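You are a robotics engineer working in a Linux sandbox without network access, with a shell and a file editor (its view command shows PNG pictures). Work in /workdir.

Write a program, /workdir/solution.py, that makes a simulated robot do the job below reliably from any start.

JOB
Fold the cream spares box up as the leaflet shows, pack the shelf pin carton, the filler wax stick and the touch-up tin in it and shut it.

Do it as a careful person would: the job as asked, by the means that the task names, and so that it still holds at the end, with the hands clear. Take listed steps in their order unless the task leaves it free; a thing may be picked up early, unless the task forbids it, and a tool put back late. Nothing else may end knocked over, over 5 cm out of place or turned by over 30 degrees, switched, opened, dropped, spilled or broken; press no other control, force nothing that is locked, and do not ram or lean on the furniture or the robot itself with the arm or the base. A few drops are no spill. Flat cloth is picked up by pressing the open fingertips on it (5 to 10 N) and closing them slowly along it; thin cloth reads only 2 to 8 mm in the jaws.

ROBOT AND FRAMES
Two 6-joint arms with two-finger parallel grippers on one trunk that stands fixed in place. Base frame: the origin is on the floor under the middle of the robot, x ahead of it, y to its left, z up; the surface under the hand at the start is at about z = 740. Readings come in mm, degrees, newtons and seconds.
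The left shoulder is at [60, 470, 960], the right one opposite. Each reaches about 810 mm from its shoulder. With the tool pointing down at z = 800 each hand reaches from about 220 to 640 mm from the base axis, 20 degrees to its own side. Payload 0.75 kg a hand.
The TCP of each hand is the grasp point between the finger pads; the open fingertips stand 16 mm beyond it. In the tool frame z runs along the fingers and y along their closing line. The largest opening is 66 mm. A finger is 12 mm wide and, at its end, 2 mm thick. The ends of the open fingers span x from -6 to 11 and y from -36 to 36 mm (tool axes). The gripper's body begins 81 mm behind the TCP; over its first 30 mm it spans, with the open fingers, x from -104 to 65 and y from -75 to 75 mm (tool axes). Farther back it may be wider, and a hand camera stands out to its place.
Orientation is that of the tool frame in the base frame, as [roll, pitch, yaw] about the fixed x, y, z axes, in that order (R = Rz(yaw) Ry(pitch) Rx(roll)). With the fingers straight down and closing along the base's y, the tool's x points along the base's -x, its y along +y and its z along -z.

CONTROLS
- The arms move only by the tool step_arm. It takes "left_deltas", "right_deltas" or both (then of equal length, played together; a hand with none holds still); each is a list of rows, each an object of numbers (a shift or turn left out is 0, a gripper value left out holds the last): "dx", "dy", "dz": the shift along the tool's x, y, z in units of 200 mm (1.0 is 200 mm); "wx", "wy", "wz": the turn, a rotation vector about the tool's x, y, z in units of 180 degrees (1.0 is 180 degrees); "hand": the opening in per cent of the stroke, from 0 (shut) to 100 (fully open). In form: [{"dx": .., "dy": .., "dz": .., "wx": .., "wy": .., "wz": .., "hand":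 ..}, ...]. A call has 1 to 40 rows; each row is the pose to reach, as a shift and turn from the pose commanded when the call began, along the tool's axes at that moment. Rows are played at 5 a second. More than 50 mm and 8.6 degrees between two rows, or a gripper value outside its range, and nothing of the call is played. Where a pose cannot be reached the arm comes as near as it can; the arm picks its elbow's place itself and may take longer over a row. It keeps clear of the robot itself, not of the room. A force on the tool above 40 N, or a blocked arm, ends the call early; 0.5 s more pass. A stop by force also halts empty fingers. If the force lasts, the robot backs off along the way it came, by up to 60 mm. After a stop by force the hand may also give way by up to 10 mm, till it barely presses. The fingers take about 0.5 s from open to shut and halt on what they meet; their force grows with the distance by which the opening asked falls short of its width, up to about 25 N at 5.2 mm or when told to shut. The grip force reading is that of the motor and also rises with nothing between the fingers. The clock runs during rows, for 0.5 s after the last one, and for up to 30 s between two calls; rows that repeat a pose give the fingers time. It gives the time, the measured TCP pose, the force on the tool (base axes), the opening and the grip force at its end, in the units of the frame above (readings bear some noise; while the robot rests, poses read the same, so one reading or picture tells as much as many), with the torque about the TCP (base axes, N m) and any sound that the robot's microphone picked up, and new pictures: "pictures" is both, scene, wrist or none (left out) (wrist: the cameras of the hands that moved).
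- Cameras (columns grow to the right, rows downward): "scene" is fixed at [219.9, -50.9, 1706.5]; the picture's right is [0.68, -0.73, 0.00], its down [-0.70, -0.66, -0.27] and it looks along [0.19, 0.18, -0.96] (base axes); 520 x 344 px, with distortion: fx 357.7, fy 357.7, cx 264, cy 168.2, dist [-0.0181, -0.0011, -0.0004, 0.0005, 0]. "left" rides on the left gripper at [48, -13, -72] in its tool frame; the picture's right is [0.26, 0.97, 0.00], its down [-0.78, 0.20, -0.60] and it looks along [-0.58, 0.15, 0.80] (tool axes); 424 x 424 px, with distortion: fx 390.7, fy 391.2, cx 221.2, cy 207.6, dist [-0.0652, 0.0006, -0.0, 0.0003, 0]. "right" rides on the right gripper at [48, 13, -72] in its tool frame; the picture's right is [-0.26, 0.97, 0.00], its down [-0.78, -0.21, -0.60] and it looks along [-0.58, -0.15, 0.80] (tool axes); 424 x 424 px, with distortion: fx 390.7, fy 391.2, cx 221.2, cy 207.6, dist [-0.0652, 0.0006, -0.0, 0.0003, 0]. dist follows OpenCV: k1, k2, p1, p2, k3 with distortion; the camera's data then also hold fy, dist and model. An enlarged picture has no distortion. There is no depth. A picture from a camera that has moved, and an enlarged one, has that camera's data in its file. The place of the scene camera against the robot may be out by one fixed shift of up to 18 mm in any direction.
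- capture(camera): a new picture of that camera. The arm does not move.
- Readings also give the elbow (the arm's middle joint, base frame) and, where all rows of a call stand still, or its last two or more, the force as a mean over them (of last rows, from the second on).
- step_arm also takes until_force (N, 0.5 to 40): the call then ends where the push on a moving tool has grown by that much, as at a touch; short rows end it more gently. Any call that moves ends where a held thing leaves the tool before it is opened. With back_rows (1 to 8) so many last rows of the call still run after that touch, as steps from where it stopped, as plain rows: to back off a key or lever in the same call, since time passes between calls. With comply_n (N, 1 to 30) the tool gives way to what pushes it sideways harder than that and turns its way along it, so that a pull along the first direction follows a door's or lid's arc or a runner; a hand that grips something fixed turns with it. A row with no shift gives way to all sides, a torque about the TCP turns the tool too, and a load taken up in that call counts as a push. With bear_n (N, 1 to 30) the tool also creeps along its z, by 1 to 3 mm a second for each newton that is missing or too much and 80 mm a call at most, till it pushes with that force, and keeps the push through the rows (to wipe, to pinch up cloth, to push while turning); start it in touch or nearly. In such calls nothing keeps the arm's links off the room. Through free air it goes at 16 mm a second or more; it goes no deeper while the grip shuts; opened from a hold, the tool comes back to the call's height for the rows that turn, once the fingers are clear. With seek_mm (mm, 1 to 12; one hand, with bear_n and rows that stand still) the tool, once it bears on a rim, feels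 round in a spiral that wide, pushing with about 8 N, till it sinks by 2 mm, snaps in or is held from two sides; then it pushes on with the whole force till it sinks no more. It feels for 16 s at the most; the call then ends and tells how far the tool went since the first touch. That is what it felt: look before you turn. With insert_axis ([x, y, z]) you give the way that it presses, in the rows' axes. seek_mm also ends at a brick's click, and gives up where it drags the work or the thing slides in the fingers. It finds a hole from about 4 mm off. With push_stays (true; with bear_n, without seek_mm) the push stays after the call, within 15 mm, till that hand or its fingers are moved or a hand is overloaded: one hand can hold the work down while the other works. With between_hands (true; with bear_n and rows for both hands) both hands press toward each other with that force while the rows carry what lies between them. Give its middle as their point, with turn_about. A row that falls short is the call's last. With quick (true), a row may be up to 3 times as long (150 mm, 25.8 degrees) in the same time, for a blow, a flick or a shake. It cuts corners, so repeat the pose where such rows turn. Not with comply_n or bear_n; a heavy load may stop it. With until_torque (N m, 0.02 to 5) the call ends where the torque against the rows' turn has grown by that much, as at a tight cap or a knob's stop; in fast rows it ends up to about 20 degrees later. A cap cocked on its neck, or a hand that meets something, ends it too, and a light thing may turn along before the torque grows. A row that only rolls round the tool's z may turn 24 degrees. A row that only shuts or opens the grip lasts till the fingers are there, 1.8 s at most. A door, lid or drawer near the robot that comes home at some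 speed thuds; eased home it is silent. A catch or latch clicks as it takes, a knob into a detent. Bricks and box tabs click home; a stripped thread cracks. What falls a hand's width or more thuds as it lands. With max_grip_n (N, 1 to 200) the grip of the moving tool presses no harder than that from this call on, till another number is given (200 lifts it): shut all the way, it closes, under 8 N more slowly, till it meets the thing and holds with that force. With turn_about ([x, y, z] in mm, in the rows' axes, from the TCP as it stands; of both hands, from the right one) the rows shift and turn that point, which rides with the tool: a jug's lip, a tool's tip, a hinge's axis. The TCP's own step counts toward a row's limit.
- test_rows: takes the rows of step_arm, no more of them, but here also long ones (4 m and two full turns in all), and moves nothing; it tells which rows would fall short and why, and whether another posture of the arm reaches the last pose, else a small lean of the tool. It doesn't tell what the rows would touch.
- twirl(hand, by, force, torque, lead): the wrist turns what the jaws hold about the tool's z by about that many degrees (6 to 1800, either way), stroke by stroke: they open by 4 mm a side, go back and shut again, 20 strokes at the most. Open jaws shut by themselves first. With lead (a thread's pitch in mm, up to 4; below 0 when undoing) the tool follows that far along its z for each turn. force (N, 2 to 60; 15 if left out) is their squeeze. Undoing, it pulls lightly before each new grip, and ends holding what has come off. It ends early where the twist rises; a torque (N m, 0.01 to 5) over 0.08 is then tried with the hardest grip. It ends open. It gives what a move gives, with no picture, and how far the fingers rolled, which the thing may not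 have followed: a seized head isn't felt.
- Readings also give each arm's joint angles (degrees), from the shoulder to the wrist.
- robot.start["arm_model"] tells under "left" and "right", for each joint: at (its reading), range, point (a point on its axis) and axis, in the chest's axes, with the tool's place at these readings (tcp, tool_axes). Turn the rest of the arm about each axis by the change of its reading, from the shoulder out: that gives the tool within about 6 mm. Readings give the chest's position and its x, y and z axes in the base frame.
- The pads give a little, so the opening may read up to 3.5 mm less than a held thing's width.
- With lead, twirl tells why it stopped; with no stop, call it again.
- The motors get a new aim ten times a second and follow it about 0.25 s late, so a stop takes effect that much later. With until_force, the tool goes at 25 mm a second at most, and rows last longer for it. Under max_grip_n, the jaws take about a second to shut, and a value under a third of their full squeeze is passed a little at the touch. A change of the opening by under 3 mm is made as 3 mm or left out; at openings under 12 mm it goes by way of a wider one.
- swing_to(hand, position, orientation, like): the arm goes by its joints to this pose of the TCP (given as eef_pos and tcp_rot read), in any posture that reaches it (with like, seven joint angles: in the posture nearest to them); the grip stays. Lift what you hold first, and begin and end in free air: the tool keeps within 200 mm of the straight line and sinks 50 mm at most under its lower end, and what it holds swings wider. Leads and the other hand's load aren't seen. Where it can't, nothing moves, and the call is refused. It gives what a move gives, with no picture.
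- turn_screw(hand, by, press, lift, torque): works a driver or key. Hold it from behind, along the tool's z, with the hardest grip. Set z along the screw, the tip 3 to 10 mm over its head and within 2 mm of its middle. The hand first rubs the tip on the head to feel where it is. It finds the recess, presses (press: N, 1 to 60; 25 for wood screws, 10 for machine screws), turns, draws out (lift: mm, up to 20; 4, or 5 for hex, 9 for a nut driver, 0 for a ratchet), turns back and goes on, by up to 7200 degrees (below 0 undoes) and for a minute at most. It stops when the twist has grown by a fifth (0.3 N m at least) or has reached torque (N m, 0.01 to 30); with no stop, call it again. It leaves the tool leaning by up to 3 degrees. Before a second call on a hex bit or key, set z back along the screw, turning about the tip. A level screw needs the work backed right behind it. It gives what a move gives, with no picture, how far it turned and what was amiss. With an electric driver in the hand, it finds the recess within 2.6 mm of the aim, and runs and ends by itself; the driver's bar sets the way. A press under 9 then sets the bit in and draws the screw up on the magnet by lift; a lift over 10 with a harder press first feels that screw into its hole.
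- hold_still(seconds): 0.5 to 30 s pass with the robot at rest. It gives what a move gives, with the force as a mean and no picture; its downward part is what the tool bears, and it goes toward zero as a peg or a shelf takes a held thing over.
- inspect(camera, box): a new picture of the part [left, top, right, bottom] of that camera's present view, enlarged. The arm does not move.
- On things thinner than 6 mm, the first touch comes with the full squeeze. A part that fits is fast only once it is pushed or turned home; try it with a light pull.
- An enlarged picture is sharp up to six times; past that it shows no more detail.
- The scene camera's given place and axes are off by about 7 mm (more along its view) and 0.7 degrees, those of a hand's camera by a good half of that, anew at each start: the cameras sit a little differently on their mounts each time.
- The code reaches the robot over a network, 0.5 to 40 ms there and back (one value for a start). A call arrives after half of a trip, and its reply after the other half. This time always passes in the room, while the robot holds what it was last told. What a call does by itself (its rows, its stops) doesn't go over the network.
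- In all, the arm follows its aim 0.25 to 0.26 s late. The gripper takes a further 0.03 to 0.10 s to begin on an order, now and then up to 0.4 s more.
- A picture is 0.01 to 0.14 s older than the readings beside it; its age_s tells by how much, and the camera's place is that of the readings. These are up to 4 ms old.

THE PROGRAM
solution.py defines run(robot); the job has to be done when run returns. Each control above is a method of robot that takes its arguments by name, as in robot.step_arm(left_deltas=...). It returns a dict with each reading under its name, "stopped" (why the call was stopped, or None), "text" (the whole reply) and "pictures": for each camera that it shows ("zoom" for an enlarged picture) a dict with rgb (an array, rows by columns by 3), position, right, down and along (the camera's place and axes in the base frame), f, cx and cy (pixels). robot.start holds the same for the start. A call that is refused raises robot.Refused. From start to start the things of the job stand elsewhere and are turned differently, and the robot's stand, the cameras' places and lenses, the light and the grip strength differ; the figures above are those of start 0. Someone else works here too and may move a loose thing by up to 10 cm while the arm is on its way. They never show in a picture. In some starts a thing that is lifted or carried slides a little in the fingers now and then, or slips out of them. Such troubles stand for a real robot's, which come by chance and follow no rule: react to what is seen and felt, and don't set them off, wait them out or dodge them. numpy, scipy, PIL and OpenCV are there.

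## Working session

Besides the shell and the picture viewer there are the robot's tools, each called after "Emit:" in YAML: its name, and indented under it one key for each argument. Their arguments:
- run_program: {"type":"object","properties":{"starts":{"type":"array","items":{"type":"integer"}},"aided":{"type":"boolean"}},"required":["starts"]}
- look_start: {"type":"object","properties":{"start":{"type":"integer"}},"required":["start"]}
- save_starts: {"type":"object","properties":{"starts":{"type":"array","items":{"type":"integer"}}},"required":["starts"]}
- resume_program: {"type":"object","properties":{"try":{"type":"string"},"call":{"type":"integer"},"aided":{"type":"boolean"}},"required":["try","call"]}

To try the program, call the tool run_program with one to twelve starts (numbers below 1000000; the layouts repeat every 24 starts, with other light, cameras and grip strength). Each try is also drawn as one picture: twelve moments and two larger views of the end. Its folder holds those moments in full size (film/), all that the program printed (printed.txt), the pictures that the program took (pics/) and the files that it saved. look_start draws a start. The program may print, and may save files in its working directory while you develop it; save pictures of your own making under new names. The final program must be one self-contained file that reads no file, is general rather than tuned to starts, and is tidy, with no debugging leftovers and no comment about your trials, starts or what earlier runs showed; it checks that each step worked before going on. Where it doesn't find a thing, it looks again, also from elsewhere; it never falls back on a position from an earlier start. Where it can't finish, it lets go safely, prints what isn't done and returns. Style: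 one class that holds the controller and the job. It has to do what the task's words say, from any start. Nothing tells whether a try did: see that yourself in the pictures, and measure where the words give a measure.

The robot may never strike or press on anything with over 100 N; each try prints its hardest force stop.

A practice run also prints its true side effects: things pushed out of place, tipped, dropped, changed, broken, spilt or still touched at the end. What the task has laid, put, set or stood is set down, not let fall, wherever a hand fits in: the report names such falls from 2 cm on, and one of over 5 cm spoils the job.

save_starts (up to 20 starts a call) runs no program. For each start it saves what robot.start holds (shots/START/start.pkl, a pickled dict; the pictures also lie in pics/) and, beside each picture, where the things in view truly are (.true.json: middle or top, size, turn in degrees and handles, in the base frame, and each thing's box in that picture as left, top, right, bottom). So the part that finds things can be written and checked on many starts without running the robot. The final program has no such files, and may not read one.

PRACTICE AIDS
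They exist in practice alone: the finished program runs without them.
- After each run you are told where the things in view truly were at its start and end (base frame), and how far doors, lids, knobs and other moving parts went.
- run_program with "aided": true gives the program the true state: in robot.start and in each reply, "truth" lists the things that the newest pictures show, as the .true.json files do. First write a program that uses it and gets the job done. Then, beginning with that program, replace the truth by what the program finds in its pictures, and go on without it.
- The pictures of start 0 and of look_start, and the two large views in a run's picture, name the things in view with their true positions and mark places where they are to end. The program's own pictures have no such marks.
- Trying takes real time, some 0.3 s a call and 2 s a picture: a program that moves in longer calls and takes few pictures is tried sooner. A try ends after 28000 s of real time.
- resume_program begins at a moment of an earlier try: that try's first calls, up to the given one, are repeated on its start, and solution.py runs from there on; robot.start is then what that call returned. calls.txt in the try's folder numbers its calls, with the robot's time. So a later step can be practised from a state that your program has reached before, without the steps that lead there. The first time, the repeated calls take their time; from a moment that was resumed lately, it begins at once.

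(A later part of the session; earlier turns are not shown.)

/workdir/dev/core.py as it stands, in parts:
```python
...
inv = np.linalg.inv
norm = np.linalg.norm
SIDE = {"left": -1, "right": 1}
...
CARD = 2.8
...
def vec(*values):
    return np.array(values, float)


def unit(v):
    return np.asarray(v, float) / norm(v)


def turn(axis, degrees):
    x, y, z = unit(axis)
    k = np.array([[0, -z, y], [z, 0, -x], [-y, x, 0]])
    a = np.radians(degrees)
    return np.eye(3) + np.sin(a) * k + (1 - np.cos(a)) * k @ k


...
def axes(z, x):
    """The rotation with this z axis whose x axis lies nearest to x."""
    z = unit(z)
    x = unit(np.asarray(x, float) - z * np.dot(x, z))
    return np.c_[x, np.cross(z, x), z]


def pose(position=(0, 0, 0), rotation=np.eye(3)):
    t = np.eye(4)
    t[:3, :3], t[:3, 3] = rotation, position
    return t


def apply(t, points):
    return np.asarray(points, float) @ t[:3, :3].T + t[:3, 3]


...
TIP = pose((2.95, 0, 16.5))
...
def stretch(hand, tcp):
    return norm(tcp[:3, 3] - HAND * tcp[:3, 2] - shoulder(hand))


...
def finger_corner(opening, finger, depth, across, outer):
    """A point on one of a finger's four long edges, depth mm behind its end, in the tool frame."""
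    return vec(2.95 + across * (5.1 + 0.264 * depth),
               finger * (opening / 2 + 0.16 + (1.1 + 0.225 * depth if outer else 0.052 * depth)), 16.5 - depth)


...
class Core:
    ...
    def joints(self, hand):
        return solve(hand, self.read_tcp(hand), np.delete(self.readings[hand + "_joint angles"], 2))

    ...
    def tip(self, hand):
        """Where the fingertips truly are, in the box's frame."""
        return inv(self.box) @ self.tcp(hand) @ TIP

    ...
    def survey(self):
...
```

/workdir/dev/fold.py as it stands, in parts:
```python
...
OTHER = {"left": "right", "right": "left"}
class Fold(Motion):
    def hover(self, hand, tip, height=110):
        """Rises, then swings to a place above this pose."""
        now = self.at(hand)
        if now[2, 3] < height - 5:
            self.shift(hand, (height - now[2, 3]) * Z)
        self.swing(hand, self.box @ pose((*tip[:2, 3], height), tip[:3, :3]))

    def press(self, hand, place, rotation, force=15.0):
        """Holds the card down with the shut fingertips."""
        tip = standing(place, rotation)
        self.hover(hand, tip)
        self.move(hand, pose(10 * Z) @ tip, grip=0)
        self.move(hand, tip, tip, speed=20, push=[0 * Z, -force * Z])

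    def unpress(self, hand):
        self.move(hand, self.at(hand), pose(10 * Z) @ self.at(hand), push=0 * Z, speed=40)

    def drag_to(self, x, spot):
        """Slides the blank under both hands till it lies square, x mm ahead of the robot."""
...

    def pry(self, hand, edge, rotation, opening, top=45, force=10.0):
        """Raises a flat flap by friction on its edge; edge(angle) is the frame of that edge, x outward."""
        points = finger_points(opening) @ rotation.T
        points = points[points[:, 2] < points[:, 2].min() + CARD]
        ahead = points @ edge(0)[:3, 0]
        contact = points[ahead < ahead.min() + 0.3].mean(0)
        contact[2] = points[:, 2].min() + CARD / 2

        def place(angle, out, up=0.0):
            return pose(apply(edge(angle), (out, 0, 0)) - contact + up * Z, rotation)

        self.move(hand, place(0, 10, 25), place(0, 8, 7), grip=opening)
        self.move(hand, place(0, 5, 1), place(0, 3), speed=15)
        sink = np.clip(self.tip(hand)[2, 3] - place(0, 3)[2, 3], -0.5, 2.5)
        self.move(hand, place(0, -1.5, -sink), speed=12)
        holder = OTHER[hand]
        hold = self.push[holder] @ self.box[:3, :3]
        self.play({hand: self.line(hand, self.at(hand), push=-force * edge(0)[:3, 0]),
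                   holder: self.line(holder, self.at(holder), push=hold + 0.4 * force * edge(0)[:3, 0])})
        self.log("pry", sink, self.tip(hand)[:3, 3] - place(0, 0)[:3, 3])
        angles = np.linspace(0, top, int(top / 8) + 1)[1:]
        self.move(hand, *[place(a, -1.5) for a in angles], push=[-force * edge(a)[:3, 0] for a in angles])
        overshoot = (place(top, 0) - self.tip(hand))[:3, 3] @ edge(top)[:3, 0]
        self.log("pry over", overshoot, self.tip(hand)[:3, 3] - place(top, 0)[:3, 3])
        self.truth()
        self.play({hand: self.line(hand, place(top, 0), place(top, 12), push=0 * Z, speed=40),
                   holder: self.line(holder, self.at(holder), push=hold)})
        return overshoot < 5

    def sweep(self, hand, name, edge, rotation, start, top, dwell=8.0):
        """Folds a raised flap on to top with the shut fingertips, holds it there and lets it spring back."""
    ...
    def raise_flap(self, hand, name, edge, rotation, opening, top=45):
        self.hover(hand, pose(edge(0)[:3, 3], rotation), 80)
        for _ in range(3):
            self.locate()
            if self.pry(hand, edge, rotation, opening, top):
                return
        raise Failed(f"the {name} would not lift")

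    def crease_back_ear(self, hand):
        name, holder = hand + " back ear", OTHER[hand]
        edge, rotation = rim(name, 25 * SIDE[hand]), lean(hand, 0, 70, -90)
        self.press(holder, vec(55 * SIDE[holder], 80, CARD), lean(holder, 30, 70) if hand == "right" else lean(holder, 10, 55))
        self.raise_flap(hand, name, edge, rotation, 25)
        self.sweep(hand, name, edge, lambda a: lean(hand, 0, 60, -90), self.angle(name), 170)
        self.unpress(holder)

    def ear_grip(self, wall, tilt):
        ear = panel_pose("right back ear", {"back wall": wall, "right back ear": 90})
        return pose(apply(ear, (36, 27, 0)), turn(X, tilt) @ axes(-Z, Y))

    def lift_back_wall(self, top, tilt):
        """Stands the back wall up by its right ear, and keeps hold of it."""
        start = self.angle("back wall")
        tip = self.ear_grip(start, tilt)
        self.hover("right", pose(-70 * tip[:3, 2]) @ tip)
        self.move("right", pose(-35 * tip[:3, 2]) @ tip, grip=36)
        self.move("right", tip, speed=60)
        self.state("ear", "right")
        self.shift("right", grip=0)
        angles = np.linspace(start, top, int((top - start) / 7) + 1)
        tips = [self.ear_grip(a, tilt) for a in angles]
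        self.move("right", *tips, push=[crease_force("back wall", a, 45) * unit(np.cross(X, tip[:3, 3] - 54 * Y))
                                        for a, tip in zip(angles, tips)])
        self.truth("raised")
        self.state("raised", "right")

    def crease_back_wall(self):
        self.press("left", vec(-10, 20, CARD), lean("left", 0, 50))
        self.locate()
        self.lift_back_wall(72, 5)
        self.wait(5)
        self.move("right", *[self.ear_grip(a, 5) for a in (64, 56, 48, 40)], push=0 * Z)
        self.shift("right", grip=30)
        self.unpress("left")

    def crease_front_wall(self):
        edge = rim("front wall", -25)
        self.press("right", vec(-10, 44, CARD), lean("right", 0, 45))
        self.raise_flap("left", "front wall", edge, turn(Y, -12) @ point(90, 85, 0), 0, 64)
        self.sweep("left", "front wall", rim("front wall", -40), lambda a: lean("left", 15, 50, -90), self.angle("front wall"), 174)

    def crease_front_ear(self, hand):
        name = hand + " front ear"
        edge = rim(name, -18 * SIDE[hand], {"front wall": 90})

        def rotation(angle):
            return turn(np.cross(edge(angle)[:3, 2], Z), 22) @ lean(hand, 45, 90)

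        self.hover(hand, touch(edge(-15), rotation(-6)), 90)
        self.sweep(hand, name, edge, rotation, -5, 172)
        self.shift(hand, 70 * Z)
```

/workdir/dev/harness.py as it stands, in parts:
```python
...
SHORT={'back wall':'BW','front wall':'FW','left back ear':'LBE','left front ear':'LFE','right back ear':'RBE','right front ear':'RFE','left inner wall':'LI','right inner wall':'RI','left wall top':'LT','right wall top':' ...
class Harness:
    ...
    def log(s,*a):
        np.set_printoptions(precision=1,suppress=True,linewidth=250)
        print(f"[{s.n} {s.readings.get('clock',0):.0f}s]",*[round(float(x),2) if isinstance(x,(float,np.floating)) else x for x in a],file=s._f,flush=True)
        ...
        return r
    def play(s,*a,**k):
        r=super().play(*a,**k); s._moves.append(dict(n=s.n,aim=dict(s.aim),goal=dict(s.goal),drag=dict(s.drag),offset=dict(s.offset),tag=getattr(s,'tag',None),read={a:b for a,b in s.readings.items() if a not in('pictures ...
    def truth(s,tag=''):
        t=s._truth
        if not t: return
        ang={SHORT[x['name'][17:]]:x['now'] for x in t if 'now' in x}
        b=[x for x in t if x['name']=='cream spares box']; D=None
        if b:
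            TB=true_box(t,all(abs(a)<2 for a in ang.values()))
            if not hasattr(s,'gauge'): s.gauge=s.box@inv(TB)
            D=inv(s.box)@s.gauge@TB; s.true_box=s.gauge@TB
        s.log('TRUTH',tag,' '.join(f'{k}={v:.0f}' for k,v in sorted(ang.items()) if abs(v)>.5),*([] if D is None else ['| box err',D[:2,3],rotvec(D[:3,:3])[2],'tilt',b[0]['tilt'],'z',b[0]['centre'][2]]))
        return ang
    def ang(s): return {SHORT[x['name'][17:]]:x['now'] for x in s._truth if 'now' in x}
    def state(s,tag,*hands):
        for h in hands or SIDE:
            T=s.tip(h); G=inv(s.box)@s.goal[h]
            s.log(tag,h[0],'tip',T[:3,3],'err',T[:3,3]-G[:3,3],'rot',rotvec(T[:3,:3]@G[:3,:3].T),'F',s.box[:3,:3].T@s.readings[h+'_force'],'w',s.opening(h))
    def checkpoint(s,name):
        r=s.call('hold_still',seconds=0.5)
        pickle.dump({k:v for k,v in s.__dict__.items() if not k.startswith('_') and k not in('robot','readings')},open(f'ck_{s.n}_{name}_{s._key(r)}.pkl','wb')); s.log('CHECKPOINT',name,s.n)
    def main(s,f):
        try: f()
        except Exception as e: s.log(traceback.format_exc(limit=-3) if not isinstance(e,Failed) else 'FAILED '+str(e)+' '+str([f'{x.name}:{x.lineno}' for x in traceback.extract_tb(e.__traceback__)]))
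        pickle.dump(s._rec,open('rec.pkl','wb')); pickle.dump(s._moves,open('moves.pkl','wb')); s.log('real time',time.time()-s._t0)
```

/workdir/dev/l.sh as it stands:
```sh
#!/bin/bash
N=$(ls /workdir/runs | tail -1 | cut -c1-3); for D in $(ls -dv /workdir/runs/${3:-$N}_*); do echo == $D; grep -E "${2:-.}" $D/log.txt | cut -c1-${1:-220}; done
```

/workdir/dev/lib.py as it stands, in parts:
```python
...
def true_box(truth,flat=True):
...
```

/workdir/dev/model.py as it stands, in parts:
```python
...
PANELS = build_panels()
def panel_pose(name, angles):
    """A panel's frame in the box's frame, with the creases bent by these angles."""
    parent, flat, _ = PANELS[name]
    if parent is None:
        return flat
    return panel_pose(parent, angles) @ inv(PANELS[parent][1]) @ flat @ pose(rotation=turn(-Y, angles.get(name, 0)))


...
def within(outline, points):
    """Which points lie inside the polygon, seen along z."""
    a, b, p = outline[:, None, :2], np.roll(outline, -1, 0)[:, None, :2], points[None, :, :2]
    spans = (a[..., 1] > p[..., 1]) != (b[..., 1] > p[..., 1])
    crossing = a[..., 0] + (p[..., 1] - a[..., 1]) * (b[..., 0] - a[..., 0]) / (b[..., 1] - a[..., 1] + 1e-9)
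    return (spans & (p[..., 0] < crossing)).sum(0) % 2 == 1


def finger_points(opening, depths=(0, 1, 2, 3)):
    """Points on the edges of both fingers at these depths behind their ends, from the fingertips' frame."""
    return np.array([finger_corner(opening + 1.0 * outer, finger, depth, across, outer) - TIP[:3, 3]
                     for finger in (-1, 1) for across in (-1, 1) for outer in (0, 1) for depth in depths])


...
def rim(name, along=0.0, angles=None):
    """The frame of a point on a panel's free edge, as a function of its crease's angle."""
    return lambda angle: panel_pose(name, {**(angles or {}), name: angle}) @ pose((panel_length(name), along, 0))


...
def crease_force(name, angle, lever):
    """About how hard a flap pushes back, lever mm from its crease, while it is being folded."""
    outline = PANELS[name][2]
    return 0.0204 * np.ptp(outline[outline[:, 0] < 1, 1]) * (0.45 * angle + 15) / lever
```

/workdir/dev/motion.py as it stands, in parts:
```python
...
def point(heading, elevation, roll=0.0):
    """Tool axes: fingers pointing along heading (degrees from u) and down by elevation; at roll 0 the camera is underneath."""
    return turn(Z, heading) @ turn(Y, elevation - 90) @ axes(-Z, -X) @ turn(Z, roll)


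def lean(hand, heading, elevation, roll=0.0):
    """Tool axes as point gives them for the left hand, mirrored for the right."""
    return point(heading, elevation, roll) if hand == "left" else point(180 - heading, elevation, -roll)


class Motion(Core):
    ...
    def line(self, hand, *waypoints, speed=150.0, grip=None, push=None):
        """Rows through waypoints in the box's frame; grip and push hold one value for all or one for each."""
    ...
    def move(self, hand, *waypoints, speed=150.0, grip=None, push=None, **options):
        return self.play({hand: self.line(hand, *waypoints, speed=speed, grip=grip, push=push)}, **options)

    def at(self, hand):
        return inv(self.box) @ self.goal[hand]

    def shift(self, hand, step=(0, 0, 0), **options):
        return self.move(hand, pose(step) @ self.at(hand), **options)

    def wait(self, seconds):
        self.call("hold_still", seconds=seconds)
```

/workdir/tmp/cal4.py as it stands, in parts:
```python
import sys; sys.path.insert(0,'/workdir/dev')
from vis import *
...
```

```bash
cd /workdir && dev/l.sh 130 'pry|TRUTH|FAIL|text|STOP|REF'
```

```text
== /workdir/runs/024_start18
[30 33s] TRUTH   | box err [-0.  0.] 0.0 tilt 0 z 741.0
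[38 48s] TRUTH locate  | box err [ 4.1 -2.8] -0.63 tilt 0 z 742.0
[44 57s] TRUTH locate  | box err [-1.  1.] 0.04 tilt 0 z 741.0
[48 62s] pry -0.05 [ 0.3  1.2 -0.3]
[49 63s] pry over 2.33 [-1.   0.7 -5.9]
[49 63s] TRUTH  BW=2 FW=6 | box err [-0.4  1.2] -0.23 tilt 2 z 743.0
[50 65s] TRUTH locate  | box err [-0.5  1.2] -0.47 tilt 0 z 741.0
[54 70s] pry -0.05 [ 0.5  2.5 -0.2]
[55 70s] pry over 2.71 [-0.5  1.5 -4.5]
[55 70s] TRUTH  FW=12 | box err [0.1 1.8] 0.02 tilt 0 z 742.0
[56 72s] TRUTH locate  | box err [0.  1.8] -0.15 tilt 0 z 741.0
[60 77s] pry -0.04 [ 1.7 -0.9 -0.3]
[61 78s] pry over 21.03 [-11.1  22.3   1.5]
[61 78s] TRUTH   | box err [-0.2  0.4] -0.32 tilt 0 z 741.0
[62 79s] TRUTH locate  | box err [-0.2  0.4] -0.32 tilt 0 z 741.0
[66 84s] pry 0.07 [-0.3  5.3  0.7]
[67 85s] pry over 5.26 [-0.5  4.  -5.1]
[67 85s] TRUTH  FW=11 | box err [-0.6  3.9] -0.47 tilt 0 z 741.0
== /workdir/runs/024_start42
[30 32s] TRUTH   | box err [-0.  0.] -0.0 tilt 0 z 741.0
[38 46s] TRUTH locate  | box err [ 2.9 -2. ] -0.25 tilt 0 z 742.0
[44 55s] TRUTH locate  | box err [-1.2  0.8] -0.04 tilt 0 z 741.0
[48 60s] pry -0.18 [ 1.5  1.2 -0.3]
[49 61s] pry over 1.5 [ 0.8  0.4 -4.1]
[49 61s] TRUTH  BW=2 FW=7 | box err [-0.2  0.3] -0.21 tilt 2 z 743.0
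[50 63s] TRUTH locate  | box err [-0.4  0.3] -0.35 tilt 0 z 741.0
[54 67s] pry -0.5 [ 0.5  2.  -0.2]
[55 68s] pry over 1.52 [ 0.2  0.4 -4.2]
[55 68s] TRUTH  BW=2 FW=7 | box err [-0.2  0.6] 0.14 tilt 2 z 743.0
[56 70s] TRUTH locate  | box err [-0.4  0.7] -0.15 tilt 0 z 741.0
[60 74s] pry -0.15 [ 0.6  1.1 -0.1]
[61 75s] pry over 17.88 [-8.  18.8  0.8]
[61 75s] TRUTH   | box err [-0.1  0.1] -0.08 tilt 0 z 741.0
[62 76s] TRUTH locate  | box err [-0.1  0.1] -0.08 tilt 0 z 741.0
[66 81s] pry -0.47 [ 1.2  1.9 -0.7]
[67 82s] pry over 8.29 [-2.4  7.3 -4.8]
[67 82s] TRUTH  FW=12 | box err [-1.  6.] -1.19 tilt 0 z 741.0
== /workdir/runs/024_start66
[30 32s] TRUTH   | box err [-0.  0.] -0.0 tilt 0 z 741.0
[38 46s] TRUTH locate  | box err [ 3.  -2.2] 0.21 tilt 0 z 742.0
[44 56s] TRUTH locate  | box err [-1.4  0.8] -0.18 tilt 0 z 741.0
[48 61s] pry -0.17 [1.1 1.2 0.2]
[49 62s] pry over 2.24 [ 0.4  0.9 -4.9]
[49 62s] TRUTH  FW=12 | box err [-0.3  1.2] -0.3 tilt 0 z 741.0
[50 64s] TRUTH locate  | box err [-0.1  1.2] -0.27 tilt 0 z 741.0
[54 68s] pry -0.05 [1.  0.9 0.5]
[55 69s] pry over 26.58 [-14.7  28.2   2.1]
[55 69s] TRUTH   | box err [-0.3  1. ] -0.37 tilt 0 z 741.0
[56 71s] TRUTH locate  | box err [-0.3  1. ] -0.37 tilt 0 z 741.0
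[60 75s] pry 0.2 [0.8 1.3 0. ]
[61 76s] pry over 19.46 [-10.3  20.1  -0.6]
[61 76s] TRUTH   | box err [-0.2  0.1] -0.15 tilt 0 z 741.0
[62 78s] TRUTH locate  | box err [-0.2  0.1] -0.15 tilt 0 z 741.0
[66 83s] pry 0.14 [1.6 1.4 0. ]
[67 84s] pry over 4.55 [-2.   3.2 -5.4]
[67 84s] TRUTH  FW=10 | box err [-0.8  2.9] -1.41 tilt 0 z 742.0
== /workdir/runs/024_start90
[30 31s] TRUTH   | box err [-0.  0.] 0.0 tilt 0 z 741.0
[38 46s] TRUTH locate  | box err [ 4.3 -2.1] -0.11 tilt 0 z 742.0
[44 56s] TRUTH locate  | box err [-1.1  0.8] -0.02 tilt 0 z 741.0
[48 60s] pry 0.9 [ 2.7 -4.1  1. ]
[49 61s] pry over 30.91 [-13.9  32.8   2.4]
[49 61s] TRUTH   | box err [0.1 0.7] 0.15 tilt 0 z 742.0
[50 63s] TRUTH locate  | box err [0.2 0.7] 0.14 tilt 0 z 741.0
[54 68s] pry 0.5 [ 1.7 -5.6  0.2]
[55 68s] pry over 29.1 [-14.3  30.2  -0.3]
[55 68s] TRUTH   | box err [-0.2  0.4] -0.1 tilt 0 z 741.0
[56 70s] TRUTH locate  | box err [-0.1  0.3] -0.08 tilt 0 z 741.0
[60 75s] pry 0.72 [ 3.2 -1.7  1.8]
[61 76s] pry over 20.25 [-9.6 21.  -0.2]
[61 76s] TRUTH   | box err [-0.   0.2] 0.0 tilt 0 z 742.0
[62 77s] TRUTH locate  | box err [-0.   0.2] 0.0 tilt 0 z 741.0
[66 82s] pry 0.67 [ 2.7 -3.1  1.1]
[67 83s] pry over 35.41 [-17.9  37.4   2. ]
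[67 83s] TRUTH   | box err [-0.  1.] -0.01 tilt 0 z 741.0
== /workdir/runs/024_start114
[30 32s] TRUTH   | box err [0. 0.] 0.0 tilt 0 z 741.0
[38 47s] TRUTH locate  | box err [ 2.6 -0.9] -0.29 tilt 0 z 742.0
[44 57s] TRUTH locate  | box err [-1.3  0.6] -0.06 tilt 0 z 741.0
[48 62s] pry 0.14 [ 3.2 -3.5  0.5]
[49 63s] pry over 28.89 [-14.9  30.   -0.3]
[49 63s] TRUTH   | box err [-0.1  0.4] -0.03 tilt 0 z 741.0
[50 64s] TRUTH locate  | box err [-0.   0.3] -0.01 tilt 0 z 741.0
[54 69s] pry 0.23 [ 3.3 -3.8  0.1]
[55 70s] pry over 29.12 [-14.8  30.3  -0.1]
[55 70s] TRUTH   | box err [-0.3  0.9] -0.21 tilt 0 z 741.0
[56 72s] TRUTH locate  | box err [-0.3  0.9] -0.21 tilt 0 z 741.0
[60 76s] pry 0.12 [ 2.5 -3.9  0.2]
[61 77s] pry over 20.53 [-10.7  21.4   0. ]
[61 77s] TRUTH   | box err [0.  0.1] -0.14 tilt 0 z 741.0
[62 78s] TRUTH locate  | box err [0.  0.2] -0.09 tilt 0 z 741.0
[66 83s] pry 0.33 [2.7 0.3 1.4]
[67 84s] pry over 36.04 [-18.6  37.9   1.3]
[67 84s] TRUTH   | box err [0.4 1.9] 0.05 tilt 0 z 741.0
== /workdir/runs/024_start138
[30 32s] TRUTH   | box err [0. 0.] -0.0 tilt 0 z 741.0
[38 47s] TRUTH locate  | box err [  3.8 -17.5] -5.02 tilt 0 z 742.0
[44 58s] TRUTH locate  | box err [-1.1  0.3] -0.06 tilt 0 z 741.0
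[48 63s] pry -0.23 [0.5 1.1 0.1]
[49 64s] pry over 3.99 [-1.8  2.6 -5.5]
[49 64s] TRUTH  FW=11 | box err [-0.2  2.5] -0.96 tilt 0 z 742.0
[50 66s] TRUTH locate  | box err [-0.   2.5] -1.0 tilt 0 z 741.0
[54 70s] pry -0.04 [ 0.6  1.5 -0.2]
[55 71s] pry over 21.25 [-12.6  22.3   0.6]
[55 71s] TRUTH   | box err [0.1 0.1] -0.02 tilt 0 z 741.0
[56 73s] TRUTH locate  | box err [0.1 0.1] -0.02 tilt 0 z 741.0
[60 77s] pry -0.1 [-0.2  1.1 -0.3]
[61 78s] pry over 16.98 [-9.  17.9  1. ]
[61 78s] TRUTH   | box err [-0.   0.1] -0.02 tilt 0 z 741.0
[62 80s] TRUTH locate  | box err [-0.   0.1] -0.02 tilt 0 z 741.0
[66 85s] pry 0.27 [-2.9  9.2  0.2]
[67 86s] pry over 30.52 [-18.1  31.9   0.4]
[67 86s] TRUTH   | box err [-1.   8.1] -1.33 tilt 0 z 741.0
```

```bash
cd /workdir && cat > solution.py <<'E'
import sys,os; sys.path.insert(0,'/workdir/dev')
from harness import *
from fold import *
class J(Harness,Fold):
    def locate(s): s.truth('locate'); s.box=s.true_box.copy()
    def angle(s,name): return s.ang().get(SHORT[name])
    def pry(self, hand, edge, rotation, opening, top, force, down, step):
        points = finger_points(opening) @ rotation.T
        points = points[points[:, 2] < points[:, 2].min() + 1]
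        ahead = points @ edge(0)[:3, 0]
        contact = points[ahead < ahead.min() + 0.3].mean(0)
        contact[2] = points[:, 2].min() + CARD / 2
        def place(angle, out, up=0.0):
            return pose(apply(edge(angle), (out, 0, 0)) - contact + up * Z, rotation)
        self.move(hand, place(0, 10, 15), place(0, 8, 7), grip=opening)
        self.move(hand, place(0, 5, 1), place(0, 3), speed=15)
        sink = np.clip(self.tip(hand)[2, 3] - place(0, 3)[2, 3], -0.5, 2.5)
        self.move(hand, place(0, -1.5, -sink), speed=12)
        e0=self.tip(hand)[:3, 3] - place(0, 0)[:3, 3]
        holder = OTHER[hand]
        hold = self.push[holder] @ self.box[:3, :3]
        self.play({hand: self.line(hand, self.at(hand), push=-force * edge(0)[:3, 0]-down*Z),
                   holder: self.line(holder, self.at(holder), push=hold + 0.4 * force * edge(0)[:3, 0])})
        e1=self.tip(hand)[:3, 3] - place(0, 0)[:3, 3]; F=self.box[:3,:3].T@self.readings[hand+'_force']
        angles = np.r_[np.arange(step,8,step),8,16]
        self.move(hand, *[place(a, -1.5) for a in angles], push=[-force * edge(a)[:3, 0] for a in angles])
        overshoot = (place(top, 0) - self.tip(hand))[:3, 3] @ edge(top)[:3, 0]
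        fw=self.angle('front wall')
        self.play({hand: self.line(hand, place(top, 0), place(top, 12), push=0 * Z, speed=40),
                   holder: self.line(holder, self.at(holder), push=hold)})
        return e0,e1,F,round(overshoot,1),fw
    def go(s):
        k=int(os.getcwd().split('_start')[-1].split('_')[0])//24
        if not s.resumed: s.survey(); s.truth()
        s.drag_to(400,(150,0)); s.locate()
        s.press("right", vec(-15, 15, CARD), lean("right", 0, 50),18)
        edge = rim("front wall", -25)
        rng=np.random.default_rng(k)
        s.hover('left', pose(edge(0)[:3, 3], point(90,83,90)), 80)
        import itertools
        V=list(itertools.product((79,86),(7,10),(-1.5,1.5,4),(1.5,8)))
        for i in rng.permutation(len(V)):
            el,f,down,step=V[i]
            s.locate(); a=s.angle('front wall')
            s.log('RESULT',el,f,down,step,a,*s.pry('left',edge,point(90,el,90),45,16,f,down,step))
def run(robot):
    j=J(robot); j.main(j.go)
E
```

```text
(no output)
```

Emit:
run_program:
  starts: [18,42]
  aided: true

```text
start 18: the program ran to its end; ended at 248 s after 188 calls; force stops 0; side effects: sp box is still touched; picture: runs/025_start18/film.png
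truly, at the start (base frame, mm): cream spares box middle [371.0, -6.0, 741.0], turned -90.0 degrees; shelf pin carton middle [312.0, 276.0, 749.0], turned -107.0 degrees; cream spares box inside top [375.0, -6.0, 743.0], turned -90.0 degrees; filler wax stick middle [486.0, 245.0, 748.0], turned 90.0 degrees; touch-up tin middle [296.0, -285.0, 750.0], turned 113.0 degrees; cream spares box left front ear middle [288.0, 108.0, 741.0], turned to -0.0 degrees (shut 90.0, open 0.0); cream spares box left wall top middle [371.0, 152.0, 741.0], turned to 0.0 degrees (shut 90.0, open 0.0); cream spares box left outer wall middle [371.0, 118.0, 741.0], turned to -0.0 degrees (shut 90.0, open 0.0); cream spares box left inner wall middle [371.0, 185.0, 741.0], turned to 0.0 degrees (shut 90.0, open 0.0); cream spares box left back ear middle [454.0, 107.0, 741.0], turned to 0.0 degrees (shut 90.0, open 0.0); cream spares box front wall middle [286.0, -6.0, 741.0], turned to 0.0 degrees (shut 90.0, open 0.0); cream spares box right front ear middle [287.0, -119.0, 741.0], turned to -0.0 degrees (shut 90.0, open 0.0); cream spares box right outer wall middle [370.0, -130.0, 741.0], turned to -0.0 degrees (shut 90.0, open 0.0); cream spares box back wall middle [455.0, -6.0, 741.0], turned to -0.0 degrees (shut 90.0, open 0.0); cream spares box right wall top middle [370.0, -164.0, 741.0], turned to 0.0 degrees (shut 90.0, open 0.0); cream spares box left lid wing middle [539.0, 98.0, 741.0], turned to 0.0 degrees (shut 90.0, open 0.0)
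truly, at the end (base frame, mm): cream spares box middle [395.0, 4.0, 741.0], turned -91.0 degrees; shelf pin carton middle [312.0, 276.0, 749.0], turned -107.0 degrees; cream spares box inside top [399.0, 4.0, 743.0], turned -91.0 degrees; filler wax stick middle [486.0, 245.0, 748.0], turned 90.0 degrees; touch-up tin middle [296.0, -285.0, 750.0], turned 113.0 degrees; cream spares box front wall middle [311.0, 6.0, 742.0], turned to 0.1 degrees (shut 90.0, open 0.0); cream spares box back wall middle [479.0, 2.0, 742.0], turned to 0.0 degrees (shut 90.0, open 0.0); cream spares box left front ear middle [315.0, 120.0, 742.0], turned to 0.0 degrees (shut 90.0, open 0.0); cream spares box left outer wall middle [398.0, 128.0, 742.0], turned to 0.0 degrees (shut 90.0, open 0.0); cream spares box left back ear middle [481.0, 115.0, 742.0], turned to 0.0 degrees (shut 90.0, open 0.0); cream spares box right outer wall middle [392.0, -120.0, 742.0], turned to 0.0 degrees (shut 90.0, open 0.0); cream spares box right back ear middle [475.0, -112.0, 742.0], turned to 0.0 degrees (shut 90.0, open 0.0); cream spares box right front ear middle [309.0, -108.0, 742.0], turned to 0.0 degrees (shut 90.0, open 0.0); cream spares box left wall top middle [399.0, 162.0, 742.0], turned to -0.0 degrees (shut 90.0, open 0.0); cream spares box lid middle [562.0, 0.0, 742.0], turned to -0.0 degrees (shut 90.0, open 0.0); cream spares box right wall top middle [391.0, -154.0, 742.0], turned to 0.2 degrees (shut 90.0, open 0.0)
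truly, parts that move: cream spares box left front ear turns from 90 (shut) to 0 (open) degrees: -0 at the start, -0 to -0 on the way, 0 at the end; cream spares box left wall top turns from 90 (shut) to 0 (open) degrees: 0 at the start, 0 to 0.1 on the way, -0 at the end; cream spares box left outer wall turns from 90 (shut) to 0 (open) degrees: -0 at the start, -0 to -0 on the way, 0 at the end; cream spares box left inner wall turns from 90 (shut) to 0 (open) degrees: 0 at the start, 0 to 0 on the way, 0 at the end; cream spares box left back ear turns from 90 (shut) to 0 (open) degrees: 0 at the start, 0 to 0 on the way, 0 at the end; cream spares box front wall turns from 90 (shut) to 0 (open) degrees: 0 at the start, 0 to 12.2 on the way, 0.1 at the end; cream spares box right front ear turns from 90 (shut) to 0 (open) degrees: -0 at the start, -0 to -0 on the way, 0 at the end; cream spares box right outer wall turns from 90 (shut) to 0 (open) degrees: -0 at the start, -0 to 0.1 on the way, 0 at the end

start 42: the program ran to its end; ended at 242 s after 188 calls; force stops 0; side effects: sp box is still touched; picture: runs/025_start42/film.png
truly, at the start (base frame, mm): cream spares box middle [371.0, -6.0, 741.0], turned -90.0 degrees; shelf pin carton middle [312.0, 276.0, 749.0], turned -107.0 degrees; cream spares box inside top [375.0, -6.0, 743.0], turned -90.0 degrees; filler wax stick middle [486.0, 245.0, 748.0], turned 90.0 degrees; touch-up tin middle [296.0, -285.0, 750.0], turned 113.0 degrees; cream spares box right outer wall middle [370.0, -130.0, 741.0], turned to -0.0 degrees (shut 90.0, open 0.0); cream spares box right front ear middle [287.0, -119.0, 741.0], turned to -0.0 degrees (shut 90.0, open 0.0); cream spares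 box right wall top middle [370.0, -164.0, 741.0], turned to 0.0 degrees (shut 90.0, open 0.0); cream spares box front wall middle [286.0, -6.0, 741.0], turned to 0.0 degrees (shut 90.0, open 0.0); cream spares box left inner wall middle [371.0, 185.0, 741.0], turned to 0.0 degrees (shut 90.0, open 0.0); cream spares box right back ear middle [453.0, -120.0, 741.0], turned to 0.0 degrees (shut 90.0, open 0.0); cream spares box right inner wall middle [370.0, -197.0, 741.0], turned to 0.0 degrees (shut 90.0, open 0.0); cream spares box left wall top middle [371.0, 152.0, 741.0], turned to 0.0 degrees (shut 90.0, open 0.0); cream spares box back wall middle [455.0, -6.0, 741.0], turned to -0.0 degrees (shut 90.0, open 0.0); cream spares box left outer wall middle [371.0, 118.0, 741.0], turned to -0.0 degrees (shut 90.0, open 0.0); cream spares box left front ear middle [288.0, 108.0, 741.0], turned to -0.0 degrees (shut 90.0, open 0.0)
truly, at the end (base frame, mm): cream spares box middle [394.0, 5.0, 741.0], turned -91.0 degrees; shelf pin carton middle [312.0, 276.0, 749.0], turned -107.0 degrees; cream spares box inside top [398.0, 5.0, 743.0], turned -91.0 degrees; filler wax stick middle [486.0, 245.0, 748.0], turned 90.0 degrees; touch-up tin middle [296.0, -285.0, 750.0], turned 113.0 degrees; cream spares box front wall middle [310.0, 7.0, 741.0], turned to -0.0 degrees (shut 90.0, open 0.0); cream spares box back wall middle [479.0, 3.0, 742.0], turned to 0.0 degrees (shut 90.0, open 0.0); cream spares box left front ear middle [314.0, 120.0, 742.0], turned to 0.0 degrees (shut 90.0, open 0.0); cream spares box left outer wall middle [397.0, 129.0, 742.0], turned to 0.0 degrees (shut 90.0, open 0.0); cream spares box left back ear middle [480.0, 116.0, 742.0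], turned to 0.0 degrees (shut 90.0, open 0.0); cream spares box right outer wall middle [391.0, -119.0, 742.0], turned to 0.1 degrees (shut 90.0, open 0.0); cream spares box right back ear middle [474.0, -111.0, 742.0], turned to 0.1 degrees (shut 90.0, open 0.0); cream spares box right front ear middle [308.0, -107.0, 742.0], turned to 0.0 degrees (shut 90.0, open 0.0); cream spares box left wall top middle [398.0, 163.0, 742.0], turned to -0.0 degrees (shut 90.0, open 0.0); cream spares box lid middle [562.0, 1.0, 742.0], turned to -0.0 degrees (shut 90.0, open 0.0); cream spares box right wall top middle [390.0, -153.0, 742.0], turned to 0.2 degrees (shut 90.0, open 0.0)
truly, parts that move: cream spares box right outer wall turns from 90 (shut) to 0 (open) degrees: -0 at the start, -0 to 0.1 on the way, 0.1 at the end; cream spares box right front ear turns from 90 (shut) to 0 (open) degrees: -0 at the start, -0 to -0 on the way, 0 at the end; cream spares box right wall top turns from 90 (shut) to 0 (open) degrees: 0 at the start, 0 to 0.2 on the way, 0.2 at the end; cream spares box front wall turns from 90 (shut) to 0 (open) degrees: 0 at the start, 0 to 12.2 on the way, -0 at the end; cream spares box left inner wall turns from 90 (shut) to 0 (open) degrees: 0 at the start, 0 to 0 on the way, 0 at the end; cream spares box right back ear turns from 90 (shut) to 0 (open) degrees: 0 at the start, 0 to 0.1 on the way, 0.1 at the end; cream spares box right inner wall turns from 90 (shut) to 0 (open) degrees: 0 at the start, 0 to 0 on the way, -0 at the end; cream spares box left wall top turns from 90 (shut) to 0 (open) degrees: 0 at the start, 0 to 0.1 on the way, -0 at the end
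```

```bash
cd /workdir && dev/l.sh 150 'RESULT|FAIL|text|STOP|REF' | sed 's/.*RESULT//' | sort -n -k1,1 -k2,2 -k3,3 -k4,4
```

```text
== /workdir/runs/025_start18
== /workdir/runs/025_start42
 79 7 -1.5 1.5 0.0 [-0.5  0.1 -0.4] [ 0.1  1.2 -0.4] [-0.8 -8.   0.4] 0.8 10.1
 79 7 -1.5 1.5 0.1 [-0.8  0.3 -0.3] [-0.4  1.2  0.3] [ -6.  -10.8   1.3] 0.8 8.1
 79 7 -1.5 8 0.0 [ 0.2 -0.7 -0.3] [ 0.5  1.2 -0.1] [-6.7 -9.9  1.2] 14.9 -0.0
 79 7 -1.5 8 0.0 [-1.3 -0.  -0.3] [0.  0.9 0.6] [ -8.6 -11.8   2.1] 7.4 0.0
 79 7 1.5 1.5 0.0 [-0.4  0.4 -0.3] [ 0.3  0.8 -0.4] [-5.3 -9.6  3.4] 1.1 11.7
 79 7 1.5 1.5 0.0 [-0.8  0.6 -0.2] [ 0.3  1.1 -0.3] [-2.9 -8.7  4.8] 1.0 5.9
 79 7 1.5 8 0.0 [ 0.  -2.5 -0.3] [ 0.5  1.2 -0.5] [-1.4 -7.1  5.9] 1.3 11.4
 79 7 1.5 8 0.0 [-0.5  0.4 -0.5] [ 0.3  1.2 -0.4] [-2.9 -8.3  3.7] 18.2 0.0
 79 7 4 1.5 0.0 [-0.1  0.5 -0.1] [ 0.5  1.2 -0.3] [-4.6 -8.1  5.8] 1.2 5.3
 79 7 4 1.5 0.0 [-0.6  0.  -0.3] [ 0.2  0.8 -0.5] [-3.7 -8.3  6.5] 0.8 10.7
 79 7 4 8 0.1 [-0.1  0.1 -0.3] [ 0.5  1.  -0.3] [-0.8 -7.   6.1] 17.7 -0.0
 79 7 4 8 0.1 [-0.7  0.5 -0.3] [-0.1  1.3 -0.2] [ 1.1 -6.1  7.1] 5.7 0.0
 79 10 -1.5 1.5 -0.0 [-0.7 -0.1 -0.3] [0.6 1.6 0.3] [ -8.1 -13.1   1.1] 2.4 11.6
 79 10 -1.5 1.5 0.1 [-0.3  0.4  0.1] [ 1.   1.3 -0.2] [ -2.  -10.8   1.8] 1.3 10.8
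 79 10 -1.5 8 -0.0 [-0.5 -0.  -0.1] [0.4 1.  0.1] [ -6.9 -13.    0.3] 0.9 11.6
 79 10 -1.5 8 0.0 [ 0.  -0.  -0.3] [0.9 1.7 0.1] [ -7.3 -13.1   2.5] 1.6 11.3
 79 10 1.5 1.5 0.0 [ 0.1  0.4 -0.6] [ 0.9  1.5 -0.3] [ -2.4 -10.6   3.5] 1.9 11.5
 79 10 1.5 1.5 0.0 [-1.1  0.4 -0.1] [0.2 1.8 0. ] [ -4.1 -11.5   5.8] 1.9 11.4
 79 10 1.5 8 0.0 [ 0.   0.4 -0.1] [0.9 1.5 0.1] [ -3.  -10.3   2.4] 2.9 -0.0
 79 10 1.5 8 0.0 [-0.2  0.2 -0.3] [ 0.7  1.3 -0. ] [ -3.4 -11.3   1.7] 0.7 11.6
 79 10 4 1.5 -0.0 [-0.3  0.1 -0.4] [ 0.7  0.7 -0.3] [ -2.  -10.5   7. ] 0.9 11.4
 79 10 4 1.5 0.0 [-0.5  0.3 -0.1] [ 0.6  1.6 -0.2] [-1.3 -9.6  9.8] 1.8 11.2
 79 10 4 8 0.0 [-0.4  0.1 -0.4] [ 0.6  1.4 -0.3] [ -2.8 -10.9   9.1] 1.4 11.6
 79 10 4 8 0.0 [-1.   0.2  0. ] [0.2 1.2 0. ] [-1.6 -9.1  6.2] 1.6 10.2
 86 7 -1.5 1.5 0.0 [-0.6  0.6 -0.4] [0.5 1.4 0.6] [ -7.6 -10.6   1.5] 1.3 11.2
 86 7 -1.5 1.5 0.1 [-0.7 -0.  -0.2] [ 0.2  0.8 -0.1] [ -4.  -10.1   0.9] 15.6 0.0
 86 7 -1.5 8 0.0 [-0.5  0.  -0.4] [ 0.3  0.5 -0.4] [-2.2 -8.3  1.8] 0.8 11.7
 86 7 -1.5 8 0.1 [-0.5  0.2 -0.4] [ 0.3  1.2 -0.5] [-1.5 -7.9  1.7] 0.6 11.4
 86 7 1.5 1.5 -0.0 [-0.5  0.  -0.4] [ 0.3  1.2 -0.4] [-2.9 -8.9  2.3] 3.5 0.1
 86 7 1.5 1.5 0.0 [-0.3  0.1  0. ] [0.4 0.7 0.1] [ -5.9 -11.5   3.8] 10.9 -0.0
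 86 7 1.5 8 0.0 [-0.4  0.1 -0.5] [ 0.1  0.7 -0.5] [-2.3 -9.3  3.2] 0.7 11.6
 86 7 1.5 8 0.1 [-0.5  0.1 -0.4] [ 0.1  1.1 -0.5] [-2.9 -7.8  4.4] 6.2 0.0
 86 7 4 1.5 0.0 [ 0.6 -1.3 -0.6] [ 0.   1.4 -0.3] [-0.3 -6.1  5.5] 1.4 11.4
 86 7 4 1.5 0.0 [-0.3 -0.  -0.1] [ 0.3  0.7 -0.4] [ -7.7 -11.9   6.6] 0.8 12.2
 86 7 4 8 0.0 [-0.3  0.  -0.3] [ 0.3  0.8 -0.1] [ -3.6 -10.    5.3] 3.2 -0.0
 86 7 4 8 0.1 [-0.3  0.3 -0.5] [ 0.2  1.2 -0.5] [-3.  -8.7  6.3] 16.6 0.0
 86 10 -1.5 1.5 0.0 [ 0.5 -2.  -0.5] [ 0.5  1.2 -0.4] [ -2.3 -10.7   0.5] 1.1 11.7
 86 10 -1.5 1.5 0.1 [-0.4  0.2 -0.3] [ 0.4  1.3 -0.2] [ -2.9 -10.7   1.2] 1.2 12.2
 86 10 -1.5 8 0.0 [ 0.   0.1 -0.4] [1.  0.9 0.4] [ -3.3 -12.    1.4] 0.8 11.4
 86 10 -1.5 8 0.0 [-0.6  0.2  0.2] [0.2 1.6 0.2] [ -4.8 -12.3   1.8] 1.4 12.1
 86 10 1.5 1.5 -0.0 [-0.1  0.1 -0.1] [ 0.9  1.3 -0.4] [ -6.3 -14.2   5.3] 1.2 11.6
 86 10 1.5 1.5 0.0 [-0.5 -0.2 -0.3] [ 0.3  1.5 -0.5] [ -3.3 -11.2   4. ] 1.4 12.0
 86 10 1.5 8 -0.0 [-0.  -0.6 -0.3] [ 0.8  1.5 -0.4] [-1.2 -9.9  7.8] 1.3 12.0
 86 10 1.5 8 0.0 [ 0.3 -0.8 -0.3] [ 1.   1.  -0.4] [ -3.2 -11.2   4.4] 2.4 12.0
 86 10 4 1.5 0.0 [ 0.3 -0.4 -0.6] [ 0.5  1.4 -0.3] [ -4.4 -11.9   3.5] 1.4 11.4
 86 10 4 1.5 0.1 [ 0.4 -0.5 -0.3] [ 1.1  1.  -0.3] [ -2.6 -10.5   6.2] 0.7 11.7
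 86 10 4 8 -0.0 [-0.8  0.2 -0.6] [ 0.1  1.3 -0.4] [ -6.1 -13.7   6.3] 1.3 12.0
 86 10 4 8 0.1 [-0.4  0.1 -0.2] [ 0.4  1.6 -0.3] [ -3.8 -12.1   6.4] 2.0 11.8
```

```bash
cd /workdir
cat > dev/clear.py <<'E'
"""Rough clearance check (dev only)."""
from model import *
from scipy.spatial import cKDTree
def _box(lo,hi,step=9):
    g=[np.linspace(a,b,max(2,int((b-a)/step)+1)) for a,b in zip(lo,hi)]
    P=np.stack(np.meshgrid(*g,indexing='ij'),-1).reshape(-1,3)
    return P[(np.isclose(P,lo)|np.isclose(P,hi)).any(1)]-TIP[:3,3]
BODY={'rail':_box((-18,-75,-111),(18,75,-81)),'d405':_box((-104,-23,-125),(-18,23,-81)),'cam':_box((18,-28,-111),(65,28,-72)),'wrist':_box((-28,-28,-215),(28,28,-111))}
def parts(opening):
    f=[]
    for d in np.arange(14,98,7.):
        e=min(d,55)
        for s in(-1,1):
            for a in(-1,0,1):
                for o in(0,1):
                    p=finger_corner(opening,s,e,a,o); p[2]=16.5-d; f.append(p-TIP[:3,3])
    f=np.array(f)
    return {**BODY,'finger':f[f[:,2]<-30]}
def _panel_pts(n):
    o=PANELS[n][2]; x,y=np.meshgrid(np.arange(o[:,0].min(),o[:,0].max(),5.),np.arange(o[:,1].min(),o[:,1].max(),5.))
    P=np.c_[x.ravel(),y.ravel(),0*x.ravel()]; P=P[within(o,P)]
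    return np.vstack([P]+[np.linspace(a,b,int(norm(b-a)/4)+2) for a,b in zip(o,np.roll(o,-1,0))])
PP={n:_panel_pts(n) for n in PANELS}
def clearances(tips,grips,angles,box=None,limit=8):
    """tips in the box frame"""
    names=[n for n in PANELS for _ in PP[n]]; T=cKDTree(np.vstack([apply(panel_pose(n,angles),PP[n]) for n in PANELS]))
    G={h:{k:apply(tips[h],p) for k,p in parts(grips[h]).items()} for h in tips}; out={}
    for h in G:
        for k,p in G[h].items():
            d,i=T.query(p); j=d.argmin(); out[f'{h[0]}.{k}-{names[i[j]]}']=d[j]-1.4
            out[f'{h[0]}.{k}-table']=p[:,2].min()
        if box is not None:
            out[f'{h[0]}.reach']=600-stretch(h,box@tips[h]@inv(TIP))
    if len(G)==2:
        for k,p in G['left'].items():
            t=cKDTree(p)
            for m,q in G['right'].items(): out[f'l.{k}-r.{m}']=t.query(q)[0].min()
    return {k:round(float(v)) for k,v in out.items() if v<limit}
E
python3 - <<'E'
s=open('/workdir/dev/harness.py').read()
old=s[s.index("    def play(s,*a,**k):"):s.index("    def truth(")]
new='''    def play(s,paths,**k):
        a0=s.full_angles(); start={h:(s.goal[h],0,s.grip[h]) for h in SIDE}
        try: return super().play(paths,**k)
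        finally: s._moves.append(dict(n=s.n,box=s.box.copy(),paths={h:[start[h]]+list(paths.get(h,[])) for h in SIDE},a0=a0,a1=s.full_angles(),joints={h:s.joints(h) for h in SIDE}))
    def full_angles(s): return {x['name'][17:]:x['now'] for x in s._truth or [] if 'now' in x}
'''
s=s.replace(old,new)
open('/workdir/dev/harness.py','w').write(s)

s=open('/workdir/dev/fold.py').read()
s=s.replace("top=45, force=10.0","top=45, force=11.0")
s=s.replace("points[:, 2].min() + CARD]","points[:, 2].min() + 1]")
s=s.replace("angles = np.linspace(0, top, int(top / 8) + 1)[1:]","angles = np.r_[1.5, 3, 4.5, 6, np.linspace(8, top, int(top / 8))]")
old=s[s.index("    def crease_back_ear"):s.index("    def crease_front_ear")]
new='''    def crease_back_ear(self, hand):
        name, holder = hand + " back ear", OTHER[hand]
        edge = rim(name, 25 * SIDE[hand])
        self.press(holder, vec(30 * SIDE[holder], 80, CARD), lean(holder, 55, 60))
        self.raise_flap(hand, name, edge, lean(hand, 0, 80, -90), 25)
        self.sweep(hand, name, edge, lambda a: lean(hand, 0, 60, -90), self.angle(name), 170)
        self.unpress(holder)

    def ear_grip(self, wall):
        ear = panel_pose("right back ear", {"back wall": wall, "right back ear": 90})
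        return pose(apply(ear, (36, 27, 0)), turn(X, wall - 35) @ axes(-Z, -Y))

    def lift_back_wall(self, top):
        """Stands the back wall up by its right ear, and keeps hold of it."""
        start = self.angle("back wall")
        tip = self.ear_grip(start)
        self.hover("right", pose(-70 * tip[:3, 2]) @ tip)
        self.move("right", pose(-35 * tip[:3, 2]) @ tip, grip=36)
        self.move("right", tip, speed=60)
        self.state("ear", "right")
        self.shift("right", grip=0)
        angles = np.linspace(start, top, int((top - start) / 6) + 1)
        tips = [self.ear_grip(a) for a in angles]
        self.move("right", *tips, push=[crease_force("back wall", a, 45) * unit(np.cross(X, tip[:3, 3] - 54 * Y))
                                        for a, tip in zip(angles, tips)])
        self.truth("raised")
        self.state("raised", "right")

    def crease_back_wall(self):
        self.press("left", vec(-45, 10, CARD), lean("left", 45, 60))
        self.locate()
        self.lift_back_wall(76)
        self.wait(5)
        self.move("right", *[self.ear_grip(a) for a in (64, 56, 48, 40)], push=0 * Z)
        self.shift("right", grip=30)
        self.unpress("left")

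    def crease_front_wall(self):
        self.press("right", vec(-10, 22, CARD), lean("right", 0, 45))
        self.raise_flap("left", "front wall", rim("front wall", -25), turn(Y, -12) @ point(90, 83, 90), 30, 64)
        self.sweep("left", "front wall", rim("front wall", -45),
                   lambda a: turn(Y, -np.interp(a, (40, 110), (15, 35))) @ point(90, 75, 90), self.angle("front wall"), 174)

'''
s=s.replace(old,new).replace("force=15.0","force=18.0")
open('/workdir/dev/fold.py','w').write(s)
E
cat > dev/cl.py <<'E'
import sys,glob,pickle
from clear import *
run=sorted(glob.glob(f'/workdir/runs/{sys.argv[1] if len(sys.argv)>1 else ""}*'))[-1]
for m in pickle.load(open(run+'/moves.pkl','rb')):
    N=max(len(p) for p in m['paths'].values()); out={}
    for i in sorted(set(np.linspace(1,N-1,min(N-1,6)).round().astype(int))):
        rows={h:p[min(i,len(p)-1)] for h,p in m['paths'].items()}; s=i/(N-1)
        ang={k:m['a0'].get(k,v)*(1-s)+v*s for k,v in m['a1'].items()}
        for k,v in clearances({h:inv(m['box'])@r[0] for h,r in rows.items()},{h:r[2] for h,r in rows.items()},ang,m['box'],5).items(): out[k]=min(v,out.get(k,99))
    if out: print(m['n'],out)
E
cat > solution.py <<'E'
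import sys,os; sys.path.insert(0,'/workdir/dev')
from harness import *
from fold import *
class J(Harness,Fold):
    def locate(s): s.truth('locate'); s.box=s.true_box.copy()
    def angle(s,name): return s.ang().get(SHORT[name])
    def go(s):
        s.crease_back_wall(); s.locate(); s.checkpoint('back')
        s.drag_to(395,(150,0)); s.locate(); s.checkpoint('drag')
        s.crease_front_wall(); s.checkpoint('front')
        s.unpress('right'); s.press('right',vec(110,20,CARD),lean('right',10,50)); s.locate()
        s.crease_front_ear('left'); s.unpress('right');s.press('left',vec(-130,20,CARD),lean('left',10,50)); s.locate()
        s.crease_front_ear('right'); s.checkpoint('ears')
def run(robot):
    j=J(robot); j.main(j.go)
E
```

```text
(no output)
```

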